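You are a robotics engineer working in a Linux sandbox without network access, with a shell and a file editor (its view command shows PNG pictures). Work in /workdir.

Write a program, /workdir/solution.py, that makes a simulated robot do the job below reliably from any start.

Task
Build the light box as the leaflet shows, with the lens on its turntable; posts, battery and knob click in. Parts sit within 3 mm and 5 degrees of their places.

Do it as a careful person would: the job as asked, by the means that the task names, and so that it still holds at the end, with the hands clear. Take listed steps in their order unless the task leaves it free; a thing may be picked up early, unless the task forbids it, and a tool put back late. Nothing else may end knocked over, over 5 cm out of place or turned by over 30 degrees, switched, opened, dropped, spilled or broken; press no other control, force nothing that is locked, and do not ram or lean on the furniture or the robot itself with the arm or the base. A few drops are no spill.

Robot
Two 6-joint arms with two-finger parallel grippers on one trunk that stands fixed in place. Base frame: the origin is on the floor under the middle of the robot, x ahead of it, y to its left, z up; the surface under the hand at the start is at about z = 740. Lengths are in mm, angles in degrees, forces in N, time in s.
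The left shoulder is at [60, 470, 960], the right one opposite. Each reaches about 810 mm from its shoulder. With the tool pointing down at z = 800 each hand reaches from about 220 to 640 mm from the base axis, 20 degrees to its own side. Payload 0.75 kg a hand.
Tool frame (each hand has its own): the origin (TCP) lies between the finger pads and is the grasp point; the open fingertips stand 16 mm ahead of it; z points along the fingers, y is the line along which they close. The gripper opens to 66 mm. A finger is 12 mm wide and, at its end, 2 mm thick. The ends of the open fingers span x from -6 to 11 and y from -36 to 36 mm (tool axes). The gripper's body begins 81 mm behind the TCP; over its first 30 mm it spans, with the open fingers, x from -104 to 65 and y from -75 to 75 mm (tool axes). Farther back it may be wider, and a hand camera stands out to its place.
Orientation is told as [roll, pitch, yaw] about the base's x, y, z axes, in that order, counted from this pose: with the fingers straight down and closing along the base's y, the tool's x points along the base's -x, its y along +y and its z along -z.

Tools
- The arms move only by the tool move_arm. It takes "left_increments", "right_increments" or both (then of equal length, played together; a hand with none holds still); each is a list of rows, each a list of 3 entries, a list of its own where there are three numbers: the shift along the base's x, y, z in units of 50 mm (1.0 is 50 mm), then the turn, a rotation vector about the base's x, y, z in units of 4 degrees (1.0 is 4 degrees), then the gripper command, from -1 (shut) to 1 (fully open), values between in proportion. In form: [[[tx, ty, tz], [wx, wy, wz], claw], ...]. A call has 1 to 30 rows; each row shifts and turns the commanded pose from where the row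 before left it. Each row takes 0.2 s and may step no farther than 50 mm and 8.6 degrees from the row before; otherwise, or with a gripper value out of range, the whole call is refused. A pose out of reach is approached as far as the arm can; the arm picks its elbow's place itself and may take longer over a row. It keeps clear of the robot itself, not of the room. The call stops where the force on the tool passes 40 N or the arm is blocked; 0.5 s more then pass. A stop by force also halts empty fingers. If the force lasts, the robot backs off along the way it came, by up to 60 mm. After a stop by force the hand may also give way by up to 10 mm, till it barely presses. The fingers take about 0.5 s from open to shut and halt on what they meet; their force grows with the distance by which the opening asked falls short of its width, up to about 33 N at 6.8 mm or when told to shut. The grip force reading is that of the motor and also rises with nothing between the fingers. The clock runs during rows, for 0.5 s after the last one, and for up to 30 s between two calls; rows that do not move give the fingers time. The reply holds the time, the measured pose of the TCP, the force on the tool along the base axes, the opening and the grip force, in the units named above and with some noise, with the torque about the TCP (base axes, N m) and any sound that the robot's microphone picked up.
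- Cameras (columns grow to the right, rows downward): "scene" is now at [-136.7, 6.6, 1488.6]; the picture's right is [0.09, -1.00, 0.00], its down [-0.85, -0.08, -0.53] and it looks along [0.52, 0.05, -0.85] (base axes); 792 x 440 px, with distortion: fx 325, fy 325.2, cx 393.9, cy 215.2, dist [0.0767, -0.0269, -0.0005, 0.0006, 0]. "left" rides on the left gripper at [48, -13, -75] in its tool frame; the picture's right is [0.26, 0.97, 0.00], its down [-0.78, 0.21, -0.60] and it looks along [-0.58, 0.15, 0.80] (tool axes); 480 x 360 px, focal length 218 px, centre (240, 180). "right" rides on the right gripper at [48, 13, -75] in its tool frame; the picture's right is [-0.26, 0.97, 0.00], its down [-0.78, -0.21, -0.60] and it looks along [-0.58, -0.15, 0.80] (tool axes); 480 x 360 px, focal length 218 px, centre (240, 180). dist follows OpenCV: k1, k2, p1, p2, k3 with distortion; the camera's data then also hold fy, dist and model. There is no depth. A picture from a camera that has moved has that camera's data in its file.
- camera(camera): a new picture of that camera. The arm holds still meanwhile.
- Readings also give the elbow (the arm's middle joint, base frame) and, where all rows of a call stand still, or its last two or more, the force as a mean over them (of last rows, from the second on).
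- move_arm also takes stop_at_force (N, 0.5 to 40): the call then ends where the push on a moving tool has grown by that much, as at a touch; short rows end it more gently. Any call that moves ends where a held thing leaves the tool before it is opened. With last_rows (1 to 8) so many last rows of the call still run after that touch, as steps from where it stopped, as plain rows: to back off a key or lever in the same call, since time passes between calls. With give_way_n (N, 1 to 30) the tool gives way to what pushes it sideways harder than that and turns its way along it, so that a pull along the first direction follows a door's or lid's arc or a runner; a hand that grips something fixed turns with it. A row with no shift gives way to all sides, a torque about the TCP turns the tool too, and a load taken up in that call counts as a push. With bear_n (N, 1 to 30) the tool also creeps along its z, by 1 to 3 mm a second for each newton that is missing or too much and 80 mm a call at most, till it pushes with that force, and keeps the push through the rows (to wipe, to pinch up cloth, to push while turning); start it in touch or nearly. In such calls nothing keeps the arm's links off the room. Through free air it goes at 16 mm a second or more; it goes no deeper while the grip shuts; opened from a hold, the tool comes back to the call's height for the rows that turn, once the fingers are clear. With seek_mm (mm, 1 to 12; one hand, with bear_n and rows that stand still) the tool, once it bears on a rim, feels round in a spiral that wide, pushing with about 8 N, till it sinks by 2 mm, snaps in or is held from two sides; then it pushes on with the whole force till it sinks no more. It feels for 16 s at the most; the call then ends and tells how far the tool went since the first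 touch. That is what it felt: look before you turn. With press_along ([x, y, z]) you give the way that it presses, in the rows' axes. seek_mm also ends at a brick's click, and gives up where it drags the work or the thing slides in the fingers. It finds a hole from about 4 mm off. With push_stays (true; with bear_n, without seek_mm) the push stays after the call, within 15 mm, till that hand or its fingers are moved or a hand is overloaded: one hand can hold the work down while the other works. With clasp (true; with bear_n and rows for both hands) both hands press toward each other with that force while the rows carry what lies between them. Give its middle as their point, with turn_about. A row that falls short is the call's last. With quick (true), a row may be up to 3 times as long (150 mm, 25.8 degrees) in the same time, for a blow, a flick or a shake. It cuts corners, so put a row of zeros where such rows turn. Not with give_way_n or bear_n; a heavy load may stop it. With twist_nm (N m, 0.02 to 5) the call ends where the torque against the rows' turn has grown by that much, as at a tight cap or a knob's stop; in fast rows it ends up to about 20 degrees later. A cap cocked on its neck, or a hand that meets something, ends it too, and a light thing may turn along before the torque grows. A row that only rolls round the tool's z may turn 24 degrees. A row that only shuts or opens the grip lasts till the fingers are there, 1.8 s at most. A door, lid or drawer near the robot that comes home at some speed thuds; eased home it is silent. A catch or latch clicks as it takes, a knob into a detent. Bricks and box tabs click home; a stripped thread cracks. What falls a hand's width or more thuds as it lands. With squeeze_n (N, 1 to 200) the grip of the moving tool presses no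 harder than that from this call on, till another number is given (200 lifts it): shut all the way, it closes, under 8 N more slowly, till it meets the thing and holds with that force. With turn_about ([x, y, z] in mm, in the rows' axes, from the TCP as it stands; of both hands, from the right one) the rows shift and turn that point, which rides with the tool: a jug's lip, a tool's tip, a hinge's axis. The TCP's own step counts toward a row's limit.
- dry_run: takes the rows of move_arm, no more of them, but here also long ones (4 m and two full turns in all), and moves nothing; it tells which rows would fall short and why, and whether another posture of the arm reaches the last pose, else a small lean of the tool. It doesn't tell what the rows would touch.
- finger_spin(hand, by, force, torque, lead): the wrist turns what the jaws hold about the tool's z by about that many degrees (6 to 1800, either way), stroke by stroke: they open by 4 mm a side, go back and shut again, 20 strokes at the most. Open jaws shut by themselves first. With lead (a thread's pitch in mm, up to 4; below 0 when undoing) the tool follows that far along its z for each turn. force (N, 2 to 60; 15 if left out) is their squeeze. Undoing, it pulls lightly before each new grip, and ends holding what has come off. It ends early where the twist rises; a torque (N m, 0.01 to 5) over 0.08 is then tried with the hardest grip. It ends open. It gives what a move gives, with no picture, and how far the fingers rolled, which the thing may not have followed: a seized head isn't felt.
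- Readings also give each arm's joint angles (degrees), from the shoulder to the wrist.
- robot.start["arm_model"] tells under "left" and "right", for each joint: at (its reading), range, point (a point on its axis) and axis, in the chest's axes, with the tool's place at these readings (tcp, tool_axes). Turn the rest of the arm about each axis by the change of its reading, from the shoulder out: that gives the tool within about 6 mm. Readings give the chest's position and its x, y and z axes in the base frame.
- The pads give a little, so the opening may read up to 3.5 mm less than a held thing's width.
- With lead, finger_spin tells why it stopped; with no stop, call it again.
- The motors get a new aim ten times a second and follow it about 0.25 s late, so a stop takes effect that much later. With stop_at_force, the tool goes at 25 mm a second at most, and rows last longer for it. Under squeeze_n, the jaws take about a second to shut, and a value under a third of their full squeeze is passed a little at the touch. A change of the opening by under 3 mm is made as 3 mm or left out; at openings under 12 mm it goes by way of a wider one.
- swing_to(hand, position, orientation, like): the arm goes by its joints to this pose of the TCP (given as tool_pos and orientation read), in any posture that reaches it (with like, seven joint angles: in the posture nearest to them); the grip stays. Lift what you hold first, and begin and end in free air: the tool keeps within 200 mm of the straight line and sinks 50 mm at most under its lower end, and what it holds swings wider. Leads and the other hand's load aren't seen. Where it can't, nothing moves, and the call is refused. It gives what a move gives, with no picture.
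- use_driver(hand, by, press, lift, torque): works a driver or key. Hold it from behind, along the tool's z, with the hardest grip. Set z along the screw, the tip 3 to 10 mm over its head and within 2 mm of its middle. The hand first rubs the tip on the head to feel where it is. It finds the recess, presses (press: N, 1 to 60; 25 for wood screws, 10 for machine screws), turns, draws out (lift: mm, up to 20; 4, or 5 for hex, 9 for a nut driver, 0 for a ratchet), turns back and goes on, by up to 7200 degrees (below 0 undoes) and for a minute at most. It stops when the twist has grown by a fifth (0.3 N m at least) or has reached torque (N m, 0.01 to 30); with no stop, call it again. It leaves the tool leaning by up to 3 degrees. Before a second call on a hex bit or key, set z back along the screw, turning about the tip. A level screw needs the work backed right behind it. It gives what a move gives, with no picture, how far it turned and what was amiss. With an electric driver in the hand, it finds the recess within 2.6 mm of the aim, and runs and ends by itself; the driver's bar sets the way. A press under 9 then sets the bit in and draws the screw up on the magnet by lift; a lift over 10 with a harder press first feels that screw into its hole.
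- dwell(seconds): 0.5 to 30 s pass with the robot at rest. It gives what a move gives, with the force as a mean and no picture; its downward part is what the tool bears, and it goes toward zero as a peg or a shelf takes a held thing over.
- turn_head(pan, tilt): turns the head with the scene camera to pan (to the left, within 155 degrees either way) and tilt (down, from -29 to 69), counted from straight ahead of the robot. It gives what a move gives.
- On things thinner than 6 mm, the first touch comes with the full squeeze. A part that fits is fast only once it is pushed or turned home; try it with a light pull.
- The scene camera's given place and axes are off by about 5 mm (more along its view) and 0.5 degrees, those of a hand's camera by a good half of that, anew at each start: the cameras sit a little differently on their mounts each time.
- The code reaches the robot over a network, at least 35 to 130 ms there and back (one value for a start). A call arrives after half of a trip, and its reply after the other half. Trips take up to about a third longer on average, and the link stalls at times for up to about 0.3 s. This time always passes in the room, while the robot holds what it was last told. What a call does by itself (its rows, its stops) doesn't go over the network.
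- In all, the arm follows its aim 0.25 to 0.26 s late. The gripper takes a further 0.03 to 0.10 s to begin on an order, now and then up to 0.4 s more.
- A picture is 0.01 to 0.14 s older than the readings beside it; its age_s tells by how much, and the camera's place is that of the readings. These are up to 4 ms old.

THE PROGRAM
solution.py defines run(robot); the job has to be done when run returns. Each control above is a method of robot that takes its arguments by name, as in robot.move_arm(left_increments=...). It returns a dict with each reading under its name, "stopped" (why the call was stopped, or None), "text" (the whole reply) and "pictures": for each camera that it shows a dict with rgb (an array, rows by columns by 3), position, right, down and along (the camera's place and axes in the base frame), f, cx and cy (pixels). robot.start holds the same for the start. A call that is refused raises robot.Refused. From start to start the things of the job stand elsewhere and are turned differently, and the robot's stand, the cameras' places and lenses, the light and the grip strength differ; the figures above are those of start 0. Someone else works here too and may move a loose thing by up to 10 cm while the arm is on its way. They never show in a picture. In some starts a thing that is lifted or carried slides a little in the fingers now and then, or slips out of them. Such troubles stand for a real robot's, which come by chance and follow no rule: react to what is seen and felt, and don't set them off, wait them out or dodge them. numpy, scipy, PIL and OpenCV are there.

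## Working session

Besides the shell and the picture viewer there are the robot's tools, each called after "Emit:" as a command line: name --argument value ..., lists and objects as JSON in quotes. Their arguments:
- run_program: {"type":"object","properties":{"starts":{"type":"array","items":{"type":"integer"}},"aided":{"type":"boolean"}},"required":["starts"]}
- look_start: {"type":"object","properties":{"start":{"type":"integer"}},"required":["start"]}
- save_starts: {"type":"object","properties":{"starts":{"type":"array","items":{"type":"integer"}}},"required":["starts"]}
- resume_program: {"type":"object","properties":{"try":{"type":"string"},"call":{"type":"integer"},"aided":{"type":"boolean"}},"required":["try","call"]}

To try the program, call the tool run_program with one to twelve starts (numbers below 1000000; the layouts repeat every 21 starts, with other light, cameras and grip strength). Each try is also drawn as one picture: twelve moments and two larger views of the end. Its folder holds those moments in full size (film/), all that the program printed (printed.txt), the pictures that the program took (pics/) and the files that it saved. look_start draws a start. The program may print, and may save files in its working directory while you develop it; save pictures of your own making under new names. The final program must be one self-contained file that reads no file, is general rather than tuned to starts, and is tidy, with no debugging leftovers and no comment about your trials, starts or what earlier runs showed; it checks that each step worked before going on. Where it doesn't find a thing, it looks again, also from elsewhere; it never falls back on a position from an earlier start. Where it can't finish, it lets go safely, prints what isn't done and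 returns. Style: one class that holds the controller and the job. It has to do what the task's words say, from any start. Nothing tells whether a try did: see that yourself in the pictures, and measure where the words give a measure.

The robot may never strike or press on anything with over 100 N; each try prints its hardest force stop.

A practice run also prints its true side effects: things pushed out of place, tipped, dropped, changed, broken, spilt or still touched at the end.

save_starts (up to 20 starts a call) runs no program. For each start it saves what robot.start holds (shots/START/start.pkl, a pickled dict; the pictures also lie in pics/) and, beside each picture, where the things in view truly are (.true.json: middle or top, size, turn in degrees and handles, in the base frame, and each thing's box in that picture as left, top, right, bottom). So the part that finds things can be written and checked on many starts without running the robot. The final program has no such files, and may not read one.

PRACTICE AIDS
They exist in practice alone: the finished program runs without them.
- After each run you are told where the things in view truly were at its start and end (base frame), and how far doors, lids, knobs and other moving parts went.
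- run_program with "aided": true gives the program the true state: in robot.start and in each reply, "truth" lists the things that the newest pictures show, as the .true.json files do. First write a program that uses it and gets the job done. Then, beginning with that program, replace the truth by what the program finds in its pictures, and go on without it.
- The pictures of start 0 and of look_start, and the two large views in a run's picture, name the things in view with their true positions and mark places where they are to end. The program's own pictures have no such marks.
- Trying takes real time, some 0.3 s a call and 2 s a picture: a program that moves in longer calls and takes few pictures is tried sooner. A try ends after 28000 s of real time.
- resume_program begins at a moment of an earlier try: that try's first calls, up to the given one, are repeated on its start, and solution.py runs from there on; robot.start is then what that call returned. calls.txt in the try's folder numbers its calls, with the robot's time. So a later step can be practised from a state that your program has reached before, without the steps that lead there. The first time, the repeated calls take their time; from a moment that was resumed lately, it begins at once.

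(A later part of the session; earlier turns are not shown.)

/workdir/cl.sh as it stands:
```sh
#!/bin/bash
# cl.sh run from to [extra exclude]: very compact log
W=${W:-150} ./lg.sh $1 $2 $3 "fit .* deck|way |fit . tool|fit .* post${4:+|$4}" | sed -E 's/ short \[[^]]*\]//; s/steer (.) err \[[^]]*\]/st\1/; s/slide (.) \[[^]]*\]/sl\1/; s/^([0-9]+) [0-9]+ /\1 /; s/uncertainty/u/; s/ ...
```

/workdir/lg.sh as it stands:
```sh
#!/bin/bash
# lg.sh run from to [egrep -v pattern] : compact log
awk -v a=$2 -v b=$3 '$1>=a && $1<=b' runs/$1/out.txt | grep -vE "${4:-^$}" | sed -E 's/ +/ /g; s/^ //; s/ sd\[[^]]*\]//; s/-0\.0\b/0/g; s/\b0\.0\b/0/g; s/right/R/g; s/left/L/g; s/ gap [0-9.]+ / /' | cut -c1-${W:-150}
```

```bash
cd /workdir; wc -l src/*; cat src/7_job.py
```

```text
   342 src/1_geometry.py
   201 src/2_kit.py
   148 src/3_pictures.py
   329 src/4_belief.py
   382 src/5_planning.py
   161 src/6_moving.py
   663 src/7_job.py
  2226 total
    # ------------------------------------------------------------ finding

    def survey(self):
        """Finds the deck and the parts, and learns the errors of arms and cameras."""
        for arm in self.arms:
            self.follow(arm, PARKED[None])
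        self.find_deck()
        self.take_stock()
        for arm in self.arms:
            self.park(self.other(arm))
            self.calibrate(arm)

    def find_deck(self):
        """Finds the bright square of the deck with the head, wherever it stands."""
        poses = each(frame(grid(np.arange(320, 660, 6), np.arange(-300, 240, 6), [DECK_HEIGHT])), spin(Z, np.arange(-9, 10, 3)))
        border = rim(-110, 110, -110, 110, 0, step=30)
        before, cov = self.deck.T, self.cov.copy()
        for pan, tilt in ((0, 45), (10, 52), (-10, 40)):
            self.robot.turn_head(pan=pan, tilt=tilt)
            view = self.take_picture()
            brightness = cv2.GaussianBlur(view.image.mean(2), (0, 0), 1)
            inside, outside = (sample(brightness, project(view, put(inv(self.world(self.head)) @ poses, border[:, :3] + by * border[:, 9:12])))
                               for by in (-7, 7))
            self.deck.T = poses[(np.clip(inside - outside, -20, 14) + inside / 25).mean(1).argmax()]
            self.doubt(self.deck, [8, 8, 1.5, 0.05, 0.05, 2], anew=True)
            if self.fit(view, self.deck, 0.6):
                self.board.T = self.deck.T
                self.cov[self.board.at] = self.cov[self.deck.at]
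                self.cov[:, self.board.at] = self.cov[:, self.deck.at]
                return
        self.deck.T, self.cov = before, cov
        raise RuntimeError("the deck is not to be seen")

    def calibrate(self, arm):
        """Looks at the deck and the fingers from several sides."""
        sides, good = [], 0
        for nearest in (230, 200, 170, 170, 200, 230):
            spot = self.viewpoint(arm, put(self.deck.T, DECK_EDGES[::6, :3] + Z), unlike=sides, nearest=nearest, margin=50)
            self.travel(arm, spot.q)
            sides.append(spot.along)
            view = self.take_picture(arm)
            self.fit(view, arm.tool)
            self.mask_fingers(view)
            good += self.fit(view, self.deck, 0.6) > 0
            if good == 3:
                return
        raise RuntimeError(f"the {arm.name} camera doesn't see the deck")

    def loose(self, sort):
        return [part for part in self.parts if part.kind is sort and part.place is None]

    def built(self, place):
        return next((part for part in self.parts if part.place is place), None)

    def forget(self, part):
        self.parts = [other for other in self.parts if other is not part]

    def spot(self, view, sort, spots=WORK_AREA, least=0.3):
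        """Adds a part of a sort where a view shows one."""
        spots = spots[sum((norm(spots - place) < 30 for other, place in self.illusions if other is sort), 0 * spots[:, 0]) < 2]
        T, merit = self.detect(view, sort, spots) if sort.colour and len(spots) else (None, 0)
        if merit < least:
            return None
        T, uneven = settled(sort, T, self.ground)
        part = self.new_part(sort, T, FIXED)
        part.lean = uneven * 7 * min(1, 40 / part.solids[0, 3:5].max())
        spread = [7, 7, 0.4, 0.3, 0.3, 12] if sort is BATTERY else [4, 4, 0.4, 0.3, 0.3, 8 if len(sort.turns) < 9 else 0.1]
        self.doubt(part, spread + (len(sort.turns) < 9) * part.lean * LEAN, inv(T) @ frame(put(T, [sort.middle])[0]), anew=True)
        return part

    def take_stock(self):
        """Looks over the whole table with the head."""
        self.park(*[arm for arm in self.arms if arm.load is None])
        view = self.look()
        for sort in (LENS, BAR, BATTERY, KNOB, RAIL, TURNTABLE):
            for _ in range(sum(other is sort for other, _ in STEPS) - sum(part.kind is sort for part in self.parts)):
                self.spot(view, sort)

    def inspect(self, points, *bodies, arms=None, sides=None, **wishes):
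        """Has a free hand look at points from the best place for it, unlike the sides seen so far. Gives the view, if any."""
        sides = [] if sides is None else sides
        for _ in range(3):
            spot = best_of(self.viewpoint(arm, points, unlike=sides, **wishes) for arm in arms or self.arms if arm.load is None)
            if spot is None:
                return None
            sides.append(spot.along)
            if (path := self.way_to(spot.arm, spot.q, (22, 14))) is not None:
                self.follow(spot.arm, path[1:])
                self.set_gap(spot.arm, WIDEST)
                return self.look(spot.arm, *bodies)
        return None

    def outline(self, part):
        points = skin(part.solids[:1] + [0, 0, 0, 1.5, 1.5, 0, 0], 12)
        points = put(self.world(part), points[self.random.permutation(len(points))[:60]])
        return points[distance(points, self.room(part)) > -2] + 1.5 * Z

    def search(self, sort):
        """Looks for a missing part with the head, then from near by."""
        self.take_stock()
        for x, y in SEARCH_PLACES[::-1 if sort is TURNTABLE or sort is LENS else 1]:
            if self.loose(sort):
                return
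            patch = grid(x + np.arange(-60, 61, 30), y + np.arange(-60, 61, 30), [0])
            patch[:, 2] = self.ground(patch) + 10
            if view := self.inspect(put(self.board.T, patch), nearest=170):
                self.spot(view, sort, WORK_AREA[norm(WORK_AREA - [x, y]) < 220])
        if not self.loose(sort):
            self.illusions = []
            raise RuntimeError(f"the {sort.name} is not to be found")

    def examine(self, part):
        """Measures a loose part from near by, from up to three sides, or gives it up as lost."""
        sort, sides, glimpsed = part.kind, [], False
        was = put(inv(self.board.T) @ self.world(part), [sort.middle])[0, :2]
        for least in (0.6, 0.55, 0.5):
            view = self.inspect(self.outline(part), sides=sides, nearest=110 + part.solids[0, 3:6].max() / 2)
            if view is None:
                break
            part.sure = part.parent is self.deck and self.fit(view, part, least) > 0
            if sort.colour and not part.sure:
                self.forget(part)
                found = self.spot(view, sort, was + grid(*[np.arange(-24, 25, 1.5)] * 2), 0.5)
                glimpsed |= found is not None
                found = found or self.spot(view, sort, was + grid(*[np.arange(-120, 121, 3)] * 2), 0.4)
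                if found is None:
                    continue
                part = found
                if sort is BATTERY:
                    self.turn_battery(view, part)
            part.sure = part.sure or self.fit(view, part, least) > 0
            if part.sure:
                return
        self.forget(part)
        self.illusions += [(sort, was)] * (1 if glimpsed else 2)

    def find(self, sort):
        """Makes sure of the loose parts of a sort."""
        for _ in range(5):
            if not self.loose(sort):
                self.search(sort)
            for part in self.loose(sort):
                if not part.sure:
                    self.examine(part)
            if self.loose(sort) and all(part.sure for part in self.loose(sort)):
                return
        raise RuntimeError(f"the {sort.name} can't be made out")

    # ------------------------------------------------------------ handling

    def holds(self, arm):
        return arm.gap > max(arm.width - 4.5, 0.6)

    def close_on(self, arm, part, grip, width):
        """Closes a hand on a resting or held part."""
        def tool(back):
            return self.world(part) @ grip @ shift(z=-back)

        if not self.held(part):
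            self.make_way(arm, [tool(0), tool(STAND_OFF), shift(z=part.kind.rise) @ tool(0)])
        self.set_gap(arm, opening(width))
        self.travel(arm, self.solve(arm, tool(STAND_OFF)))
        part.sure, was = False, part.T[:3, 3]
        seen = self.look(arm, part).met[0] or self.setbacks > 1
        if part.parent is self.board and not part.fast and (not seen or norm(part.T[:3, 3] - was) > 6):
            raise RuntimeError(f"the {part.name} is not where it was")
        part.fast = False
        heading = tool(0)[:3, 2]
        self.slide(arm, tool(34))
        self.settle(arm, tool(22), heading, [PAD], (opening(width) - width) / 4)
        if self.steer(arm, tool(0), heading, [PAD])[0] @ heading > 4:
            self.slide(arm, tool(STAND_OFF), 0, 15)
            raise RuntimeError(f"the fingers met something on their way to the {part.name}")
        arm.width = width
        self.set_gap(arm, 0)
        if not self.holds(arm) or arm.gap > width + 2:
            self.let_go(arm)
            raise RuntimeError(f"the fingers did not close on the {part.name}")
        part.sure = True

    def grasp(self, arm, part, grip, width):
        self.close_on(arm, part, grip, width)
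        about = self.world(arm.tool) @ frame(PAD)
        seat = untwist(inv(about) @ self.world(part) @ grip @ frame(PAD)) * [1, 0, 1, 0, 1, 0]
        part.parent, part.T = arm.tool, frame(PAD) @ twist(seat) @ frame(-PAD) @ inv(grip)
        self.hang(part, arm.tool, [1.2, 0.3, 1.2, 0.6, 2, 0.6], about)
        arm.load = part

    def let_go(self, arm):
        """Opens a hand and draws it back along its fingers."""
        self.ease(arm)
        self.set_gap(arm, opening(arm.width))
        arm.load = None
        with suppress(RuntimeError):  # at the joints' limits the next route leads out
            self.slide(arm, self.aimed(arm) @ shift(z=-STAND_OFF), leeway=15)

    def put_down(self, arm, base, spread):
        part = arm.load
        self.hang(part, base, spread, frame(self.world(part)[:3, 3]))
        self.let_go(arm)

    def abandon(self, arm):
        """Opens a hand whose load sticks or has slipped out. The part will be looked for where it was taken from."""
        part = arm.load
        self.put_down(arm, self.board, FIXED)
        part.T, part.sure, part.lean = part.origin, False, 8
        self.doubt(part, [3, 3, 3, 2, 2, 4], anew=True)

    def check_load(self, arm, *watchers):
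        """Measures how the load sits in the fingers. Tells whether it was seen."""
        part = arm.load
        if not self.holds(arm):
            raise RuntimeError(f"the {part.name} has slipped out")
        self.doubt(part, SLIDE, inv(part.T) @ frame(PAD))
        return any([self.look(watcher, part).met[0] for watcher in watchers or [arm]])

    def pick(self, plan):
        arm, part = plan.arm, plan.part
        part.origin = inv(self.board.T) @ self.world(part)
        self.grasp(arm, part, plan.grip, plan.width)
        start = self.world(arm.tool)
        with suppress(InterruptedError, RuntimeError):
            self.rise(arm, part.kind.rise)
        if (self.world(arm.tool) - start)[2, 3] < part.kind.rise - 15:
            self.abandon(arm)
            raise RuntimeError(f"the {part.name} did not come up")
        self.check_load(arm)

    def hand_over(self, arm, plan):
        part = arm.load
        self.travel(arm, self.solve(arm, plan.pose @ inv(part.T)))
        self.check_load(arm)
        self.grasp(plan.taker, part, plan.grip, plan.width)
        self.let_go(arm)
        self.check_load(plan.taker)

    def set_down(self, arm, pose):
        def tool(height):
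            return shift(z=height) @ pose @ inv(part.T)

        part = arm.load
        self.make_way(arm, [tool(30), tool(0), tool(0) @ shift(z=-STAND_OFF)])
        self.travel(arm, self.solve(arm, tool(max(30, part.kind.rise))))
        self.check_load(arm)
        self.slide(arm, tool(8))
        self.slide(arm, tool(-1.5), trust=0)
        self.put_down(arm, self.board, [2, 2, 1, 2, 2, 3])
        part.sure = bool(self.look(arm, part).met[0])

    def change_grip(self, arm, finals):
        part = arm.load
        plan = self.plan_change(arm, part, inv(part.T), arm.width, finals)
        plan = plan or self.plan_hand_over(arm, part, inv(part.T), arm.width, [part.kind.costs] * 2)
        if plan is None:
            raise RuntimeError(f"no way to take the {part.name} as it must be held")
        if plan.taker:
            self.hand_over(arm, plan)
        else:
            self.set_down(arm, plan.pose)

    # ------------------------------------------------------------ pushing far parts nearer

    def within_reach(self, part):
        sort, T, room = part.kind, self.world(part), self.room_at_rest(part)
        return min(self.access(arm, sort, T, sort.grips, sort.widths, sort.rise, room, -1)[0].min() for arm in self.arms) < 6

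    def push(self, arm, part, plan):
        """One stroke with the post that a hand holds."""
        def tool(pose, height):
            return shift(z=height) @ self.world(part) @ pose @ inv(stick.T)

        stick = arm.load
        tools = [tool(pose, height) for pose in (plan.start, plan.end) for height in (0, STICK_LIFT)]
        self.make_way(arm, tools)
        self.travel(arm, self.solve(arm, tools[1]))
        self.check_load(arm)
        self.inspect(np.vstack([self.outline(part)[:30], put(self.world(stick), POST.sights)]), part, stick,
                     arms=[self.other(arm)], others=self.sweep(arm, tools), nearest=170)
        self.slide(arm, tool(plan.start, 20), 0.8)
        self.slide(arm, tool(plan.start, 0), 0.5)
        part.sure = False
        self.slide(arm, tool(plan.end, 0), 0, 8)
        self.slide(arm, tool(plan.end @ frame(5 * unit((inv(plan.end) @ plan.start)[:3, 3])), STICK_LIFT), leeway=15)
        part.T = part.T @ plan.outcome

    def rake(self, part):
        """Pushes a part that no hand can take to where one can. A post serves as a stick and goes back to its rack."""
        sort = part.kind
        self.find(POST)
        plan = best_of(self.plan_rake(arm, part) for arm in self.arms)
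        if plan is None:
            part.sure = False
            self.draw_deck(NEAREST_DECK)
            raise RuntimeError(f"the {sort.name} is out of reach")
        arm = plan.arm
        self.pick(plan.fetch)
        if not plan.fetch.direct:
            self.change_grip(plan.fetch.arm, plan.finals)
        for _ in range(16):
            plan = self.plan_push(arm, part)
            if plan is None:
                break
            self.push(arm, part, plan)
            self.examine(part)
            if not self.loose(sort):  # the other hand can't see there
                self.parts, self.illusions = self.parts + [part], []
                break
            part = self.loose(sort)[0]
            if self.within_reach(part):
                break
        self.put_back()

    # ------------------------------------------------------------ sliding the deck

    def shove(self, arm, way, force):
        """Goes along a way with a force. Gives how far the hand got on the level."""
< truncated lines 325-373 >
...eak
            self.bring_tips(plan, 0, self.deck)
            self.slide(plan.arm, plan.tool, 0.5)
            gone = max(self.shove(plan.arm, 24 * ahead, force * ahead) @ ahead - 8, 0)
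            swing = np.array([GYRATION**2, 0, 0, 0, 0, -aside / RAD]) / (GYRATION**2 + aside**2)
            self.deck.T = self.deck.T @ twist(gone * swing)
            self.doubt(self.deck, [2 + gone / 5, 2 + gone / 5, 0.1, 0.02, 0.02, 1 + gone / 8])
            self.ease(plan.arm)
            self.slide(plan.arm, frame(25 * Z - 20 * ahead) @ self.aimed(plan.arm), leeway=15)
            self.inspect(put(self.deck.T, grid([-112, -60, 0], [-112, 0, 112], [2])), nearest=220)
        raise RuntimeError("the deck does not slide back")

    def bring_tips(self, plan, gap, body):
        """Brings the fingertips over the place of a planned touch on a body, and corrects the plan by a look."""
        relative = inv(self.world(body)) @ plan.tool
        self.make_way(plan.arm, [plan.tool, shift(z=30) @ plan.tool])
        self.set_gap(plan.arm, gap)
        self.travel(plan.arm, self.solve(plan.arm, shift(z=20) @ plan.tool))
        self.look(plan.arm, *[body] * (body is not self.deck))
        plan.tool = self.world(body) @ relative
        self.slide(plan.arm, shift(z=13) @ plan.tool)

    # ------------------------------------------------------------ building in

    def watch(self, arm, tools, sides):
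        """Has the other hand look at where a load is about to go in. Tells whether it was seen."""
        part = arm.load
        under = [other for other in self.parts if other.kind is part.kind.under and other.place is not None]
        view = self.inspect(put(self.world(part), part.kind.sights), *under, part, arms=[self.other(arm)], sides=sides,
                            others=self.sweep(arm, tools), nearest=part.kind.nearest, slope=part.kind.slope)
        if view and not view.met[-1]:
            self.cov[part.at, part.at] += self.mishap(part) / 9
        return bool(view and view.met[-1])

    def stand_off(self, part, place):
        """How far each foot of a load is from where it belongs, in the axes of its place."""
        return put(inv(self.deck.T @ place) @ self.world(part), part.kind.feet) - part.kind.feet

    def height(self, part, place):
        return self.stand_off(part, place)[:, 2].max()

    def line_up(self, arm, place, tool, watch):
        """Brings a hovering load square and close over its place."""
        part, sort = arm.load, arm.load.kind
        self.slide(arm, tool(sort.entry + 13))
        if not self.look(self.other(arm), part).met[0]:
            watch()
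        for _ in range(3):
            if norm(np.ptp(self.stand_off(part, place)[:, :2], axis=0)) < 0.7 * sort.play:
                break
            self.slide(arm, tool(sort.entry + HOVER))
            self.slide(arm, tool(sort.entry + 13))
        self.settle(arm, tool(sort.entry + 3), -Z, put(part.T, sort.feet), 0.6 * sort.play)

    def lower(self, arm, place, tool, home, drop):
        """Takes a load down into its place, pushing where it sticks. Tells whether it got in."""
        part, sort, force = arm.load, arm.load.kind, 0
        for _ in range(24):
            before = self.height(part, place)
            if before < drop + (4 if sort.clicks or sort.grooved else 2):
                return True
            goal = max(before - np.clip(abs(sort.entry - 1.5 - before), 6, 40), drop - 1)
            if force:
                self.bear_down(arm, tool(before), force)
            else:
                self.steer(arm, tool(goal), -Z, put(part.T, sort.feet))
            if len(sort.feet) > 1 and sort.entry - 8 < before < sort.entry + 3:
                self.check_load(arm, self.other(arm))
            gone = before - self.height(part, place)
            force = 0 if gone > (1.2 if force else 0.35 * (before - goal)) else force + 6
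            if force > (12 if before < sort.entry - 6 else sort.shove):
                return before < np.clip(sort.entry - 6, 4, 70 if home else 10)
        return False

    def seat(self, arm, place, tool, home, watch):
        """Gives a lowered load the last push. Tells whether it is safe to let go."""
        part, sort = arm.load, arm.load.kind
        if sort.clicks and home:
            self.press(arm, tool(1), (14, 22, 29))
        elif not sort.grooved and self.height(part, place) < 4:
            self.steer(arm, tool(-2), -Z, put(part.T, sort.feet))
        if self.clicked or sort.grooved:
            return True
        self.ease(arm)
        seen = self.check_load(arm, self.other(arm)) or watch() or len(sort.feet) == 1
        aside = np.abs(self.stand_off(part, place)[:, :2]).max()
        return seen and aside < sort.play + 3 * (sort.entry > 0) and self.height(part, place) < max(sort.entry - 5, 3)

    def press(self, arm, tool, forces):
        """Pushes down, harder each time, till there is a click."""
        for force in forces:
            if self.clicked or self.bear_down(arm, tool, force) or self.world(arm.tool)[2, 3] < tool[2, 3] - 7:
                break
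        self.doubt(self.deck, [0.7, 0.7, 0.01, 0.01, 0.01, 0.2])

    def press_top(self, part):
        """Presses a part home with the fingertips; they stand on both sides of a post's pin."""
        gap, top = (10 if part.kind is POST else 0), 2 * part.kind.middle
        plan = self.plan_touch(put(self.world(part), [top])[0] + 14 * Z, gap, -14 * Z, -Z)
        plan.tool = shift(z=-14) @ plan.tool
        self.bring_tips(plan, gap, part)
        self.settle(plan.arm, shift(z=3) @ plan.tool, -Z, [TIP], 1.2)
        self.steer(plan.arm, plan.tool, -Z, [TIP])
        self.press(plan.arm, plan.tool, (14, 26, 34, 40, 48))
        self.ease(plan.arm)
        self.rise(plan.arm, 30)

    def insert(self, arm, place, grip, home, drop):
        """Lowers a load into a place, which is its home or else its rack, and lets go within a drop of the bottom."""
        part, sort, watcher = arm.load, arm.load.kind, self.other(arm)
        turn = min(sort.turns, key=lambda turn: norm(untwist(inv(self.deck.T @ place @ turn @ inv(part.T)) @ grip)))

        def tool(height):
            return shift(z=height) @ self.deck.T @ place @ turn @ inv(part.T)

        def watch():
            return self.watch(arm, tools, sides)

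        hover = sort.entry + HOVER
        tools = [tool(hover), tool(hover / 2), tool(drop), tool(drop) @ shift(z=-STAND_OFF)]
        self.make_way(arm, tools)
        self.travel(arm, self.solve(arm, tool(hover)))
        self.check_load(arm)
        self.clicked, sides = False, [unit(self.world(part)[:3, 3] - self.world(arm.camera)[:3, 3])]
        for attempt in range(10 if sort.grooved else 5):
            for views in range(3):
                if self.uncertainty(part) > sort.play / 3 or views == attempt % 2 == 0:
                    watch()
            self.line_up(arm, place @ turn, tool, watch)
            with suppress(InterruptedError):
                if self.lower(arm, place @ turn, tool, home, drop) and self.seat(arm, place @ turn, tool, home, watch):
                    break
            if self.clicked:
                break
            self.ease(arm)
            self.rise(arm, hover - 2 - self.stand_off(part, place @ turn)[:, 2].min())
            self.doubt(self.deck, [0.7, 0.7, 0.01, 0.01, 0.01, 0.15])
            self.check_load(arm, arm, watcher)
        else:
            raise RuntimeError(f"the {sort.name} does not go in")
        self.put_down(arm, self.deck if home else self.board, [1.2, 1.2, 1.5, 0.8, 0.8, 1])
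        if not home:
            part.T, part.fast = part.origin, True
        elif sort.entry:
            part.T = place @ turn
        else:
            part.T = shift(*(part.T - place)[:2, 3]) @ place
            self.doubt(part, [3, 3, 0.4, 0.2, 0.2, 0.1], anew=True)

    def miss(self, part, place):
        """How far a part lies from a place: on the level, upward, and turned. And the place's like turn for it."""
        sort = part.kind
        errors = untwist(frame(-sort.middle) @ inv(place @ sort.turns) @ part.T @ frame(sort.middle))
        best = norm(errors[:, 3:]).argmin()
        error = errors[best]
        return np.array([norm(error[:2]), error[2], norm(error[3:5] if len(sort.turns) > 9 else error[3:])]), place @ sort.turns[best]

    def measure(self, part):
        """Fits a part from where the hands stand, else from a better place."""
        part.sure, sides = any([self.look(arm, part).met[0] for arm in self.arms]), []
        for _ in range(3):
            if not part.sure and (view := self.inspect(self.outline(part), part, sides=sides, nearest=part.kind.nearest, slope=part.kind.slope)):
                part.sure = bool(view.met[0])

    def confirm(self, part, place):
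        """Books a part that was let go as built in, if it is: it has clicked, has been felt to run down its grooves, or is
        seen in place. One that has not clicked yet is pressed home first."""
        sort = part.kind
        if sort.clicks and not self.clicked:
            self.measure(part)
            if (self.miss(part, place)[0] < [3, 7, 6]).all():
                self.press_top(part)
                self.doubt(part, [0.3, 0.3, 1.5, 0.3, 0.3, 0.3])
        if not (self.clicked or sort.grooved):
            self.measure(part)
        miss, exact = self.miss(part, place)
        if self.clicked or sort.grooved or sort.clicks and part.sure and (miss < [2, 0.8, 3]).all():
            part.T, part.fast = exact, True
            self.doubt(part, [0.2, 0.2, 0.2, 0.1, 0.1, 0.3], anew=True)
        elif sort.clicks or not part.sure or (miss > [min(1.5 + 0.4 * self.setbacks + sort.entry, 2.9), 2.9, 4]).any():
            raise RuntimeError(f"the {part.name} is not home")
        part.place = place

    def holder(self):
        return next((arm for arm in self.arms if arm.load), None)

    def deliver(self, place, home=True):
        """Puts the load into a place if the grip allows it, and tells so; else changes the grip."""
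        arm = self.holder()
        part, sort = arm.load, arm.load.kind
        for drop in sort.drops if home else [0]:
            cost, tool = self.access(arm, sort, shift(z=drop) @ self.deck.T @ place, inv(part.T)[None], arm.width,
                                     sort.entry + HOVER - drop, self.room(part), leeway=2)
            if cost[0] < 12:
                self.insert(arm, place, tool[0], home, drop)
                return True
        self.change_grip(arm, self.final_grips(part, place))
        return False

    def put_back(self):
        """Returns a load to where it was taken from."""
        for _ in range(3):
            arm = self.holder()
            if arm and arm.load.kind.colour:
                self.set_down(arm, self.board.T @ arm.load.origin)
            elif arm:
                self.deliver(inv(self.deck.T) @ self.board.T @ arm.load.origin, home=False)

    def step(self, sort, place):
        """One step of the leaflet."""
        if self.holder() and (self.holder().load.kind is not sort or sort.colour and self.setbacks % 3 == 2):
            self.put_back()
        if sort is LENS and not self.holder():
            self.draw_deck(HANDY_DECK)
        for _ in range(6):
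            if self.holder():
                part = self.holder().load
                if self.deliver(place):
                    return self.confirm(part, place)
            else:
                self.find(sort)
                parts = self.loose(sort)
                parts = [part for part in parts if norm((self.world(part) - self.deck.T @ place)[:2, 3]) < 25] or parts
                if plan := self.plan_fetch(parts, self.final_grips(parts[0], place)):
                    self.pick(plan)
                elif sort.set_down:
                    self.rake(parts[0])
                else:
                    parts[0].sure = False
                    break
        raise RuntimeError(f"the {sort.name} can't be brought to its place")

    def recover(self):
        """After trouble: finds out what the hands still hold, and gets them clear."""
        for arm in self.arms:
            self.rest(arm)
            part = arm.load
            if part and part.parent is not arm.tool:
                self.let_go(arm)
            elif part and not self.holds(arm):
                self.abandon(arm)
            elif part:
                heights = np.arange(0, 161, 10)
                q = self.solve(arm, shift(z=heights) @ self.aimed(arm))
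                if height := heights[(self.clearance(arm, q, arm.gap, self.room(part), part) > 3).argmax()]:
                    self.rise(arm, height)

    def persist(self, action, *arguments, tries=7):
        """Tries an action till it works. Tells whether it did."""
        for self.setbacks in range(tries):
            try:
                if self.setbacks:
                    self.recover()
                action(*arguments)
                return True
            except (RuntimeError, InterruptedError, self.robot.Refused) as trouble:
                print(f"Trouble: {trouble}.")
        return False

    def review(self):
        """Looks over the finished work and strikes off what has come out of place."""
        def astray(part):
            return (self.miss(part, part.place)[0] > [3, 3, 5]).any()

        lying, sides, seen = [part for part in self.parts if part.place is not None and not part.fast], [], False
        for part in lying:
            self.doubt(part, [1, 1, 1, 0.5, 0.5, 0.5])
        for _ in range(2):
            view = self.inspect(put(self.deck.T, grid([-95, 0, 95], [-85, 0, 85], [80, 170])), *lying, sides=sides, nearest=240)
            seen = seen | (np.array(view.met if view else [0] * len(lying)) > 0)
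        for part, found in zip(lying, seen):
            if astray(part) or not found:
                part.T = self.miss(part, part.place)[1]
                self.doubt(part, [2, 2, 2, 1, 1, 1], anew=True)
                view = self.inspect(self.outline(part), part, nearest=part.kind.nearest)
                if view and view.met[0] and astray(part):
                    part.place = None

    def empty_hands(self):
        self.recover()
        self.put_back()

    def build(self):
        if self.persist(self.survey, tries=2):
            for _ in range(2):
                if not all(self.built(place) or self.persist(self.step, sort, place) for sort, place in STEPS):
                    break
                self.persist(self.review, tries=2)
                if all(self.built(place) for _, place in STEPS):
                    break
            self.persist(self.empty_hands, tries=2)
            self.persist(self.return_deck, tries=2)
            self.persist(self.park, *self.arms, tries=2)
        undone = [sort.name for sort, place in STEPS if not self.built(place)]
        print("Not done: " + ", ".join(undone) + "." if undone else "The light box is built.")


def run(robot):
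    LightBoxBuilder(robot).build()
```

```bash
cd /workdir; sed -n 322,378p src/7_job.py; grep -h '=====' runs/025_start128/out.txt | cut -c1-100; ./cl.sh 025_start128 200 226
```

```text
    def draw_deck(self, x):
        """Draws the deck toward a nearer place by the turntable, which sits on its pin."""
        def way():
            return (self.board.T - self.deck.T)[:3, 3] * [1, 1, 0] - draw * X

        draw = np.clip(self.board.T[0, 3] - x, 0, LONGEST_DRAW)
        draw = draw if draw > 60 else min(draw, LEFT_MOVED - 6)
        if way()[0] > -20:
            return
        part = self.built(STEPS[0][1])
        tools = each(self.world(part) @ TURNTABLE.turns, TURNTABLE.grips)
        plan = self.plan_stroke(tools, np.resize(TURNTABLE.costs, len(tools)), 58, way(), self.room(part))
        if plan is None:
            raise RuntimeError("no hand can draw the deck")
        arm, force = plan.arm, 10
        self.make_way(arm, [plan.tool, frame(way()) @ plan.tool])
        self.close_on(arm, part, inv(self.world(part)) @ plan.tool, 58)
        try:
            for _ in range(8):
                before = way()
                if before[0] > -12:
                    break
                gone = self.shove(arm, before * min(0.7, 25 / norm(before)), force * unit(before) - 4 * Z)
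                self.deck.T = frame(gone) @ self.deck.T
                self.doubt(self.deck, [3, 3, 0.1, 0.02, 0.02, 1 + norm(gone) / 15])
                self.look(arm)
                force += 1.5 * (norm(before - way()) < 4)
        finally:
            self.let_go(arm)
        self.look(arm, part)

    def return_deck(self):
        """Walks the deck back toward its first place: a fingertip pushes at the end of its near side that lags."""
        for force in range(9, 17):
            moved = untwist(inv(self.board.T) @ self.deck.T)
            if norm(moved[:2]) < LEFT_MOVED or moved[0] > -25:
                return
            aside, ahead = np.copysign(70, moved[5]), self.deck.T[:3, 0]
            choices = grid([-aside / 3, -aside / 2], np.arange(30, 61, 7.5), np.arange(-90, 91, 30))
            tools = self.deck.T @ shift(-120, aside, -10) @ pointing(*choices.T) @ frame(-TIP)
            plan = self.plan_stroke(tools, np.zeros(len(tools)), 0, 24 * ahead, self.room(), [self.arms[int(aside < 0)]])
            if plan is None:
                break
            self.bring_tips(plan, 0, self.deck)
            self.slide(plan.arm, plan.tool, 0.5)
            gone = max(self.shove(plan.arm, 24 * ahead, force * ahead) @ ahead - 8, 0)
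            swing = np.array([GYRATION**2, 0, 0, 0, 0, -aside / RAD]) / (GYRATION**2 + aside**2)
            self.deck.T = self.deck.T @ twist(gone * swing)
            self.doubt(self.deck, [2 + gone / 5, 2 + gone / 5, 0.1, 0.02, 0.02, 1 + gone / 8])
            self.ease(plan.arm)
            self.slide(plan.arm, frame(25 * Z - 20 * ahead) @ self.aimed(plan.arm), leeway=15)
            self.inspect(put(self.deck.T, grid([-112, -60, 0], [-112, 0, 112], [2])), nearest=220)
        raise RuntimeError("the deck does not slide back")

    def bring_tips(self, plan, gap, body):
        """Brings the fingertips over the place of a planned touch on a body, and corrects the plan by a look."""
  20    62  ===== 0 turntable deck [496.3 -68.9 770.1 0.0 -0.0 -0.2]
  49   104  ===== 1 lens deck [496.6 -67.8 770.2 0.0 -0.0 -0.2]
  95   180  ===== 1 lens deck [465.3 -69.6 770.1 0.1 -0.0 1.5]
 125   231  ===== 1 lens deck [465.4 -69.5 770.0 0.1 -0.0 1.5]
 150   266  ===== 2 knob deck [465.7 -69.5 769.9 0.1 -0.0 1.5]
 220   432  ===== 2 knob deck [465.2 -69.7 770.0 0.1 -0.0 1.4]
 305   629  ===== 3 battery deck [464.6 -68.9 770.0 0.1 -0.0 1.6]
 321   664  ===== 3 battery deck [464.2 -68.9 770.0 0.1 -0.0 1.6]
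 410   844  ===== 4 post deck [464.8 -68.6 769.8 0.1 0.0 1.6]
 436   889  ===== 5 post deck [464.7 -69.3 769.8 0.1 0.0 1.6]
 464   945  ===== 6 post deck [464.7 -69.1 769.8 0.1 0.0 1.5]
 491   996  ===== 7 post deck [464.6 -68.7 769.9 0.1 0.0 1.6]
 518  1056  ===== 7 post deck [464.6 -69.1 769.7 0.1 0.0 1.5]
 545  1118  ===== 7 post deck [464.6 -69.2 769.7 0.1 0.0 1.5]
 572  1178  ===== 7 post deck [464.7 -69.3 769.6 0.1 0.0 1.5]
 599  1240  ===== 7 post deck [464.6 -69.4 769.6 0.1 0.0 1.5]
 626  1301  ===== 7 post deck [464.6 -69.4 769.5 0.1 0.0 1.5]
 652  1360  ===== 7 post deck [464.7 -69.5 769.5 0.1 0.0 1.5]
200 stL F [1 0 2] feet[-62.6 350.1 -6.2]
201 stL F [0 0 0] feet[-62.3 350.5 -11.9]
202 stL F [0 1 2] feet[-62.1 350.0 -17.8]
203 stL F [-1 2 8] feet[-61.2 347.7 -18.6]
207 gap L 36.0 -> 36.1
208 slL F [2 -1 -2] 
208 > rake knob
208 > pick cost0.8 pad[0 0 132] way[0.00 0.79 -0.61]
209 gap R 36.0 -> 36.1
213 slR F [-5 -5 -0] 
214 stR F [-4 -6 2] 
215 stR F [-4 -6 1] 
216 gap R 0 -> 19.3
217 !! stopped in row 6 (R hand): the held thing L the tool; the commanded pose is now the measured one 
217 ## TROUBLE the post has slipped out
217 > recover
217 > abandon R
219 gap R 36.0 -> 36.0
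220 slR F [1 1 -2] 
220 ===== 2 knob deck [465.2 -69.7 770.0 0.1 0 1.4]
220 > rake knob
220 > examine post
222 gap R 66.0 -> 66.0
```

```bash
cd /workdir; cat src/2_kit.py
```

```text
# ---------------------------------------------------------------- the kit
# The deck's frame lies on its top at the centre pin, x toward the leaflet. The deck is loose on the work
# board, whose frame is where the deck's is at first. A part's frame lies at its foot, z up as it is built in.

DECK_HEIGHT, TABLE_TOP, BOARD_TOP = 770.0, -30.0, -22.0
WORK_AREA = grid(np.arange(-210, 270, 3), np.arange(-500, 460, 3))
SEARCH_PLACES = [(160, 220), (160, 80), (160, -120), (20, 150), (120, 360), (-20, 300), (60, -300), (-150, 80),
                 (-120, -320), (-165, -180), (-165, -40)]
HANDY_DECK = 448.0  # here both arms reach all round the deck with bent elbows
NEAREST_DECK = 400.0  # here it leaves room to get at what lies behind it
LONGEST_DRAW = 70.0  # any farther, and the near posts would stand beyond the board's edge
GYRATION = 90.0  # the radius at which the deck's friction acts
LEFT_MOVED = 44.0  # how far from its first place the deck may stay
STICK_HEIGHT, STICK_LIFT = 22.5, 34.0  # of a pushing post's foot over the board, and between strokes
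SPAN, POST_HEIGHT, RAIL_HEIGHT, TURNTABLE_TOP = 95.0, 140.0, 12.0, 24.0
SHAFT, POCKET = (-11.0, -134.0, 0.0), (37.0, -134.0, -14.0)
CORNERS = [(SPAN, -SPAN), (SPAN, SPAN), (-SPAN, -SPAN), (-SPAN, SPAN)]
BOARD_SOLIDS = np.array([block(-160, 200, -400, 400, -60, BOARD_TOP), block(-121, -89, 144, 366, -40, -4),
                         block(-3, 13, 181, 339, -40, 7), block(107, 123, 181, 339, -40, 7)])
DECK_SOLIDS = np.array([block(-110, 110, -110, 110, -40, 0), block(-29, 74, -155, -100, -40, 0),
                        drum(3.5, -5, 11), drum(3, -5, 10, *SHAFT[:2])])
DECK_EDGES = np.vstack(
    [rim(-110, 110, -110, 110, 0, mark=BRIGHTER, step=6)]
    + [rim(x - 6.3, x + 6.3, y - 6.3, y + 6.3, 0, mark=BRIGHTER, hole=True) for x, y in CORNERS]
    + [line((-29, -155, 0), (74, -155, 0), Z, -Y), line((-29, -155, 0), (-29, -112, 0), Z, -X),
       line((74, -155, 0), (74, -112, 0), Z, X)])
LEAFLET = shift(222, 0, TABLE_TOP) @ spin(Y, 27), np.array([block(0, 60, -200, 300, 0, 330)])
SURROUNDINGS = np.array([block(-500, 1500, -1200, 1200, 500, 740), block(-500, 195, -700, 700, 500, 810)]
                        + [drum(r, 700, top, 60, y) for r, top in ((130, 830), (60, 980)) for y in (-470, 470)])


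def pinches(points, closing, width, cost):
    """Grips at points of a part, closing along one of its axes and coming from all round that axis."""
    along = X if closing is Z else -Z
    turns = frame(axes=np.c_[np.cross(closing, along), closing, along]) @ spin(Z, [0, 180])
    frames = each(frame(points), each(turns, spin(Y, np.arange(0, 360, 7.5)))) @ frame(-PAD)
    return frames, np.full(len(frames), float(width)), cost(put(frames, [PAD])[:, 0], frames[:, :3, 2])


def kind(name, solids, edges, grips, turns, **traits):
    """A sort of part. It fits in `turns` ways round its z, goes into its place over the last `entry` mm, if its `feet`
    are within `play`, bears a `shove` where it sticks, and lies about in one of its `rests`."""
    solids = np.array(solids, float)
    frames, widths, costs = (np.concatenate(column) for column in zip(*grips))
    balls = hand_balls(1)
    balls[:, 3] += np.where(balls[:, 4] == 0, 5, -0.5)
    points = put(frames, balls[:, :3] + (widths[:, None] / 2 * balls[:, 4])[..., None] * Y)
    keep = (distance(points, arrange([(frame(), solids)])) > balls[:, 3]).all(1)
    if turns > 1:
        keep &= frames[:, :3, 1].sum(1) > 0
    defaults = dict(colour=None, tint=traits.get("colour"), clicks=False, grooved=False, drops=[0], set_down=False, rise=25.0, rests=[frame()], feet=np.zeros((1, 3)),
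                    play=2.0, shove=12, under=None, nearest=120, slope=45, sights=circle(solids[0, 3] + 2, 2)[:, :3])
    return Record(name=name, solids=solids, edges=np.vstack(edges), balls=filling(solids),
                  grips=frames[keep], widths=widths[keep], costs=costs[keep], middle=solids[0, :3],
                  turns=spin(Z, np.arange(turns) * 360 / turns), **{**defaults, **traits})


def slant(direction):
    return np.arccos(np.clip(-direction[:, 2], -1, 1)) / RAD


def post_edges():
    side = [line((10, 10, 0), (10, 10, POST_HEIGHT), X, Y), line((6, 6, -14), (6, 6, 0), X, Y, SHADED, 3)]
    for way in (-1, 1):
        side += [line((10, 2.6 * way, 0), (10, 2.6 * way, POST_HEIGHT), X, -way * Y, BRIGHTER, 10),
                 line((10, 2.6 * way, 0), (10, 10 * way, 0), -Z, X),
                 line((10, 2.6 * way, POST_HEIGHT), (10, 10 * way, POST_HEIGHT), Z, X)]
    return [moved(turn, np.vstack(side)) for turn in spin(Z, [0, 90, 180, 270])]


def battery_edges():
    """A foot with sharp edges and a chamfer, under a body with round ones."""
    edges = [rim(-27.8, 27.8, -12.9, 12.9, 3.5, -Z, CURVED, step=4), rim(-25.5, 25.5, -10.6, 10.6, 0.3, -Z, step=4)]
    edges[0][:, 6:9] = unit(1.5 * edges[0][:, 9:12] - Z)
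    edges[1][:, 9:12] = unit(1.5 * edges[1][:, 9:12] - Z)
    for a, b in grid([-1, 1], [-1, 1]):
        corner, mirror = np.array([24.8 * a, 10 * b, 60.6]), np.array([a, b, 1])
        edges.append(line(mirror * [27.8, 12.9, 3], mirror * [27.8, 12.9, 15], a * X, b * Y, step=3))
        for end, one, two in (([1, 1, 0.27], X, Y), ([0, 1, 1], Y, Z), ([1, 0, 1], X, Z)):
            normals = [mirror * (np.cos(angle) * one + np.sin(angle) * two) for angle in np.arange(0, 91, 15) * RAD]
            edges += [line(corner + 3 * first, corner * end + 3 * first, first, second, CURVED, 4) for first, second in
                      zip(normals, normals[1:])]
    return edges


def beam(name, half_length, half_width, height, pins, **traits):
    holes = [circle(4.25, height, mark=BRIGHTER, hole=True, x=x) for x in (-SPAN, SPAN)]
    return kind(name, [block(-half_length, half_length, -half_width, half_width, 0, height)]
                + [drum(3, height - 1, height + 11, x) for x in pins],
                [box_edges(half_length, half_width, 0, height, 2.5, 9)] + holes,
                [pinches(grid(np.arange(-48, 49, 12), [0], [10]), Y, 2 * half_width,
                         lambda at, way: (at[:, 0] / 25)**2 + (slant(way) / 60)**2)], 2, entry=11.0,
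                feet=grid([-SPAN, SPAN], [0], [0]), play=2.4, nearest=170, slope=30,
                sights=grid([-105, -95, -50, 50, 95, 105], [-13, 13], [-12, 6]), **traits)


def panel(name, **traits):
    points = np.vstack([grid(np.arange(-72, 73, 12), [0], [125]), grid([-77, 77], [0], [35, 65, 95])])
    return kind(name, [block(-89, 89, -1.5, 1.5, 0, 137)], [box_edges(89, 1.5, 0, 137, 6, 6)],
                [pinches(points, Y, 3, lambda at, way: (at[:, 0] / 40)**2 + (slant(way) / 70)**2)], 2,
                entry=POST_HEIGHT, rise=150.0, nearest=170, sights=grid([-85, -45, 0, 45, 85], [-3, 3], [0, 30]),
                feet=grid([-87, 87], [0], [0]), play=1.3, shove=0, grooved=True, drops=[0, 18, 36], under=POST, **traits)


TURNTABLE = kind("turntable", [drum(29, 13.5, 24), drum(17.5, 0, 14)],
                 [circle(29, 24), circle(29, 13.5, -Z), barrel(29, 13.5, 24), circle(17.5, 0.3, -Z), barrel(17.5, 0, 13)],
                 [pinches([(0, 0, 19)], Y, 58, lambda at, way: (slant(way) / 40)**2)], 24,
                 colour="dark", entry=11.0, set_down=True)
LENS = kind("lens", [drum(23.5, 0, 46)],
            [circle(23.5, 46, mark=CURVED), circle(24, 44.8, mark=DARKER), circle(24, 38.1, mark=BRIGHTER),
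             barrel(24, 38.5, 44.5), barrel(24.25, 22, 34)],
            [pinches([(0, 0, 28), (0, 0, 36)], Y, 49, lambda at, way: (slant(way) / 40)**2)], 24,
            colour="red ring", under=TURNTABLE, entry=0.0, set_down=True)
KNOB = kind("knob", [drum(11, 0, 18)], [circle(11, 18), circle(11, 0, -Z), barrel(11, 0, 18)],
            [pinches([(0, 0, 12)], Y, 22, lambda at, way: (slant(way) / 40)**2)], 24,
            colour="orange", entry=10.0, clicks=True, set_down=True)
BATTERY = kind("battery", [block(-28, 28, -13, 13, 0, 64)], battery_edges(),
               [pinches(grid([0], [0, -4], [18, 32, 46]), X, 56, lambda at, way: (at[:, 2] / 16 - 2)**2 - at[:, 1] / 4),
                pinches(grid([0], [0], [32, 50]), Y, 26, lambda at, way: (slant(way) / 60)**2),
                pinches(grid([-12, 0, 12], [-5], [32]), Z, 64, lambda at, way: 7 + np.abs(at[:, 0]) / 12)], 1,
               colour="green", entry=14.0, clicks=True, set_down=True, rise=35.0, rests=[spin(X, -90)])
POST = kind("post", [block(-10, 10, -10, 10, 0, POST_HEIGHT), block(-6, 6, -6, 6, -16, 1),
                     drum(3.1, POST_HEIGHT - 1, POST_HEIGHT + 11)], post_edges(),
            [pinches(grid([0], [0], [45, 65, 85, 105, 120, 132]), Y, 20,
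                     lambda at, way: ((at[:, 2] - 100) / 50)**2 + ((slant(way) - 50) / 35)**2)], 4,
            entry=16.0, clicks=True, rise=40.0, feet=grid([0], [0], [-16]), sights=grid([-11, 11], [-11, 11], [-20, 0, 30]))
# Held like this, a post hangs from the fingers as a stick with which to push things.
STICK_GRIPS = ((put(POST.grips, [PAD])[:, 0, 2] > 130) & (np.abs(slant(POST.grips[:, :3, 2]) - 52.5) < 3)
               & (POST.grips[:, 2, 0] < 0))
BACKDROP = panel("backdrop", tint="blue")
DIFFUSER = panel("diffuser")
RAIL = beam("rail", 106, 9, RAIL_HEIGHT, (-50, 50), colour="dark", under=POST)
BAR = beam("light bar", 107, 11, 13, (), colour="gold", under=RAIL)

# The leaflet's steps: a sort of part and its place on the deck.
STEPS = ([(TURNTABLE, np.eye(4)), (LENS, shift(z=TURNTABLE_TOP)), (KNOB, frame(SHAFT)), (BATTERY, frame(POCKET))]
         + [(POST, shift(x, y)) for x, y in CORNERS]
         + [(BACKDROP, shift(SPAN) @ spin(Z, 90)), (DIFFUSER, shift(y=-SPAN)), (DIFFUSER, shift(y=SPAN))]
         + [(RAIL, shift(0, y, POST_HEIGHT)) for y in (SPAN, -SPAN)]
         + [(BAR, shift(x, 0, POST_HEIGHT + RAIL_HEIGHT) @ spin(Z, 90)) for x in (50, -50)])
# Where the racks on the work board hold their parts.
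RACKED = ([(POST, shift(-105, y, -5)) for y in (165, 225, 285, 345)] + [(BACKDROP, shift(60, 200, -19))]
          + [(DIFFUSER, shift(60, y, -19)) for y in (260, 320)])


def top_of(solids, points):
    """Height of some blocks, or else of the table, under points."""
    over = (np.abs(points[..., None, :2] - solids[:, :2]) <= solids[:, 3:5]).all(-1)
    return np.where(over, solids[:, 2] + solids[:, 5], TABLE_TOP).max(-1)


def skin(solids, step=3.0):
    """Points spread through solids, out to their surfaces."""
    points = []
    for solid in solids:
        inner = grid(*[np.linspace(-h, h, 2 + int(2 * h / step)) for h in solid[3:6]])
        if solid[6]:
            inner[:, :2] *= np.minimum(1, solid[3] / np.maximum(norm(inner[:, :2]), 1e-6))[:, None]
        points.append(inner + solid[:3])
    return np.vstack(points)


def contour(size, is_round, height):
    """Points round a block or a drum of some half sizes."""
    if is_round:
        return circle(size[0], height)[::2, :3]
    square = grid(*[np.linspace(-1, 1, 7)] * 2, [1])
    return square[np.abs(square[:, :2]).max(1) == 1] * [size[0], size[1], height]


def pushed(half, rounding, rods, friction=0.5, gyration=32.0):
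    """The poses that a block with rounded corners goes through as upright rods push it, each along its own
    row of points. Points are complex numbers in the block's first frame."""
    place, turn, poses = np.zeros(len(rods), complex), np.zeros(len(rods)), []
    for rod, way in zip(rods.T[1:], np.diff(rods).T):
        rod, way = np.exp(-1j * turn) * [rod - place, way]
        touch = np.clip(rod.real, -half[0], half[0]) + 1j * np.clip(rod.imag, -half[1], half[1])
        inward = np.exp(1j * np.angle(touch - rod))
        way, lever = way / inward, 1j * touch / inward
        force = way - lever * (lever.conj() * way).real / (gyration**2 + np.abs(lever)**2)
        force = 1 + 1j * np.clip(force.imag / np.maximum(force.real, 1e-3), -friction, friction)
        turning = (lever.conj() * force).real / gyration**2
        amount = np.maximum(rounding - np.abs(touch - rod), 0) / (1 + turning * lever.real)
        place, turn = place + amount * force * inward * np.exp(1j * turn), turn + amount * turning
        poses.append(shift(place.real, place.imag) @ spin(Z, turn / RAD))
    return np.stack(poses, 1)


def settled(sort, T, ground):
    """The pose in which a part comes to rest from T, and whether it lies near a step in the ground."""
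    points = put(T, skin(sort.solids))
    points = points[points[:, 2] < points[:, 2].min() + 1]
    middle = put(T, [sort.middle])[0]
    lever = points[:, :2] - middle[:2]
    rise, along_x, along_y = linprog([1, 0, 0], -np.c_[np.ones(len(points)), lever], points[:, 2] - ground(points),
                                     bounds=[(None, None), (-0.4, 0.4), (-0.4, 0.4)]).x
    about = frame(np.r_[middle[:2], points[:, 2].min()])
    uneven = np.ptp(ground(points[:, None] + grid([-4, 4], [-4, 4], [0]))) > 0
    return about @ twist([0, 0, rise, along_y / RAD, -along_x / RAD, 0]) @ inv(about) @ T, uneven
```

```bash
cd /workdir; ./cl.sh 025_start128 220 245; echo ...; ./cl.sh 025_start128 305 345; ls runs/025_start128 runs/025_start128/ov | head -80 | tr '\n' ' '
```

```text
220 slR F [1 1 -2] 
220 ===== 2 knob deck [465.2 -69.7 770.0 0.1 0 1.4]
220 > rake knob
220 > examine post
222 gap R 66.0 -> 66.0
227 > pick cost1.3 pad[0 0 132] way[0.00 0.79 -0.61]
228 gap R 36.0 -> 36.0
231 slR F [-5 -7 0] 
232 stR F [-5 -7 0] 
233 stR F [-6 -9 1] 
234 gap R 0 -> 19.3
235 slR F [1 1 -4] feet[-66.6 229.8 19.3]
236 > push R knob at [89 22 -90] stick [86 50] [96 -28]
241 gap L 66.0 -> 66.0
242 fL knob n24 met0.43 REJECT [0.1 -0.3 2.2 1.1 -0.3 -0.1] err[-0.7 2.7 -3.7] t0
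243 slR F [2 2 1] feet[120.5 48.5 4.0]
244 slR F [1 1 2] feet[120.9 50.0 -11.4]
245 slR F [6 7 -3] feet[128.7 -28.3 -13.2]
...
305 slR F [4 3 -3] 
305 ===== 3 battery deck [464.6 -68.9 770.0 0.1 0 1.6]
305 > examine battery
307 gap R 66.0 -> 66.0
308 detect battery 0.96 [154.5 23.5 -9.0] yaw163
308 battery turn [-0 -90 -0] top yaw -17 [-18.0]
308 fR battery n88 met0.97 [7.3 -0.9 1.0 -0.2 -0.3 0.1] err[-0.8 0.1 0.2] t90
308 > rake battery
308 > pick cost0.7 pad[0 -0 132] way[0.00 0.79 -0.61]
311 gap R 36.0 -> 36.0
314 slR F [-5 -8 0] 
315 stR F [-5 -8 -0] 
316 stR F [-6 -8 -0] 
317 gap R 0 -> 19.3
318 slR F [0 2 -4] feet[-64.0 230.9 19.2]
318 ## TROUBLE the post has slipped out
318 > recover
318 > abandon R
320 gap R 36.0 -> 35.5
321 slR F [7 9 0] 
321 ===== 3 battery deck [464.2 -68.9 770.0 0.1 0 1.6]
321 > rake battery
321 > examine post
323 gap R 66.0 -> 65.5
324 > pick cost0.9 pad[-0 -0 132] way[-0.00 0.79 -0.61]
325 gap R 36.0 -> 35.5
328 slR F [-5 -7 0] 
329 stR F [-5 -7 1] 
330 stR F [-6 -7 2] 
331 gap R 0 -> 19.2
332 slR F [0 1 -4] feet[-64.8 230.4 19.7]
333 > push R battery at [153 17 -17] stick [150 68] [128 19]
337 fL battery n94 met0.87 [-0.6 0.2 -0.1 -0.1 0 0] err[-0.9 1.3 0.1] t90
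338 slR F [13 10 -1] feet[182.5 67.7 4.8]
339 slR F [2 1 2] feet[183.9 67.5 -19.0]
340 slR F [7 6 -2] feet[161.6 21.2 -12.6]
341 slR F [1 1 -4] feet[165.0 20.7 20.2]
341 expected [151 -15 15]
341 > examine battery
343 detect battery 0.99 [147.9 -13.7 -9.0] yaw89
343 battery turn [0 180 0] top yaw -1 [12.0]
343 fL battery n82 met0.93 [6.6 0.1 2.4 -0.1 -10.2 0] err[0.4 0.7 -0.1] t90
343 > put_back
343 > insert R
runs/025_start128: calls.txt film film.png moves.pkl out.txt ov pics printed.txt solution.py st  runs/025_start128/ov: 004.jpg 005.jpg 007.jpg 010.jpg 012.jpg 015.jpg 017.jpg 020.jpg 022.jpg 024.jpg 030.jpg 032.jpg 034.jpg 036.jpg 044.jpg 048.jpg 049.jpg 052.jpg 058.jpg 060.jpg 064.jpg 066.jpg 069.jpg 075.jpg 077.jpg 079.jpg 081.jpg 083.jpg 085.jpg 090.jpg 094.jpg 095.jpg 097.jpg 103.jpg 105.jpg 108.jpg 111.jpg 113.jpg 115.jpg 120.jpg 124.jpg 125.jpg 127.jpg 133.jpg 135.jpg 138.jpg 140.jpg 145.jpg 149.jpg 150.jpg 153.jpg 157.jpg 163.jpg 166.jpg 168.jpg 174.jpg 177.jpg 179.jpg 185.jpg 188.jpg 191.jpg 194.jpg 196.jpg 198.jpg 205.jpg 212.jpg 223.jpg 
```

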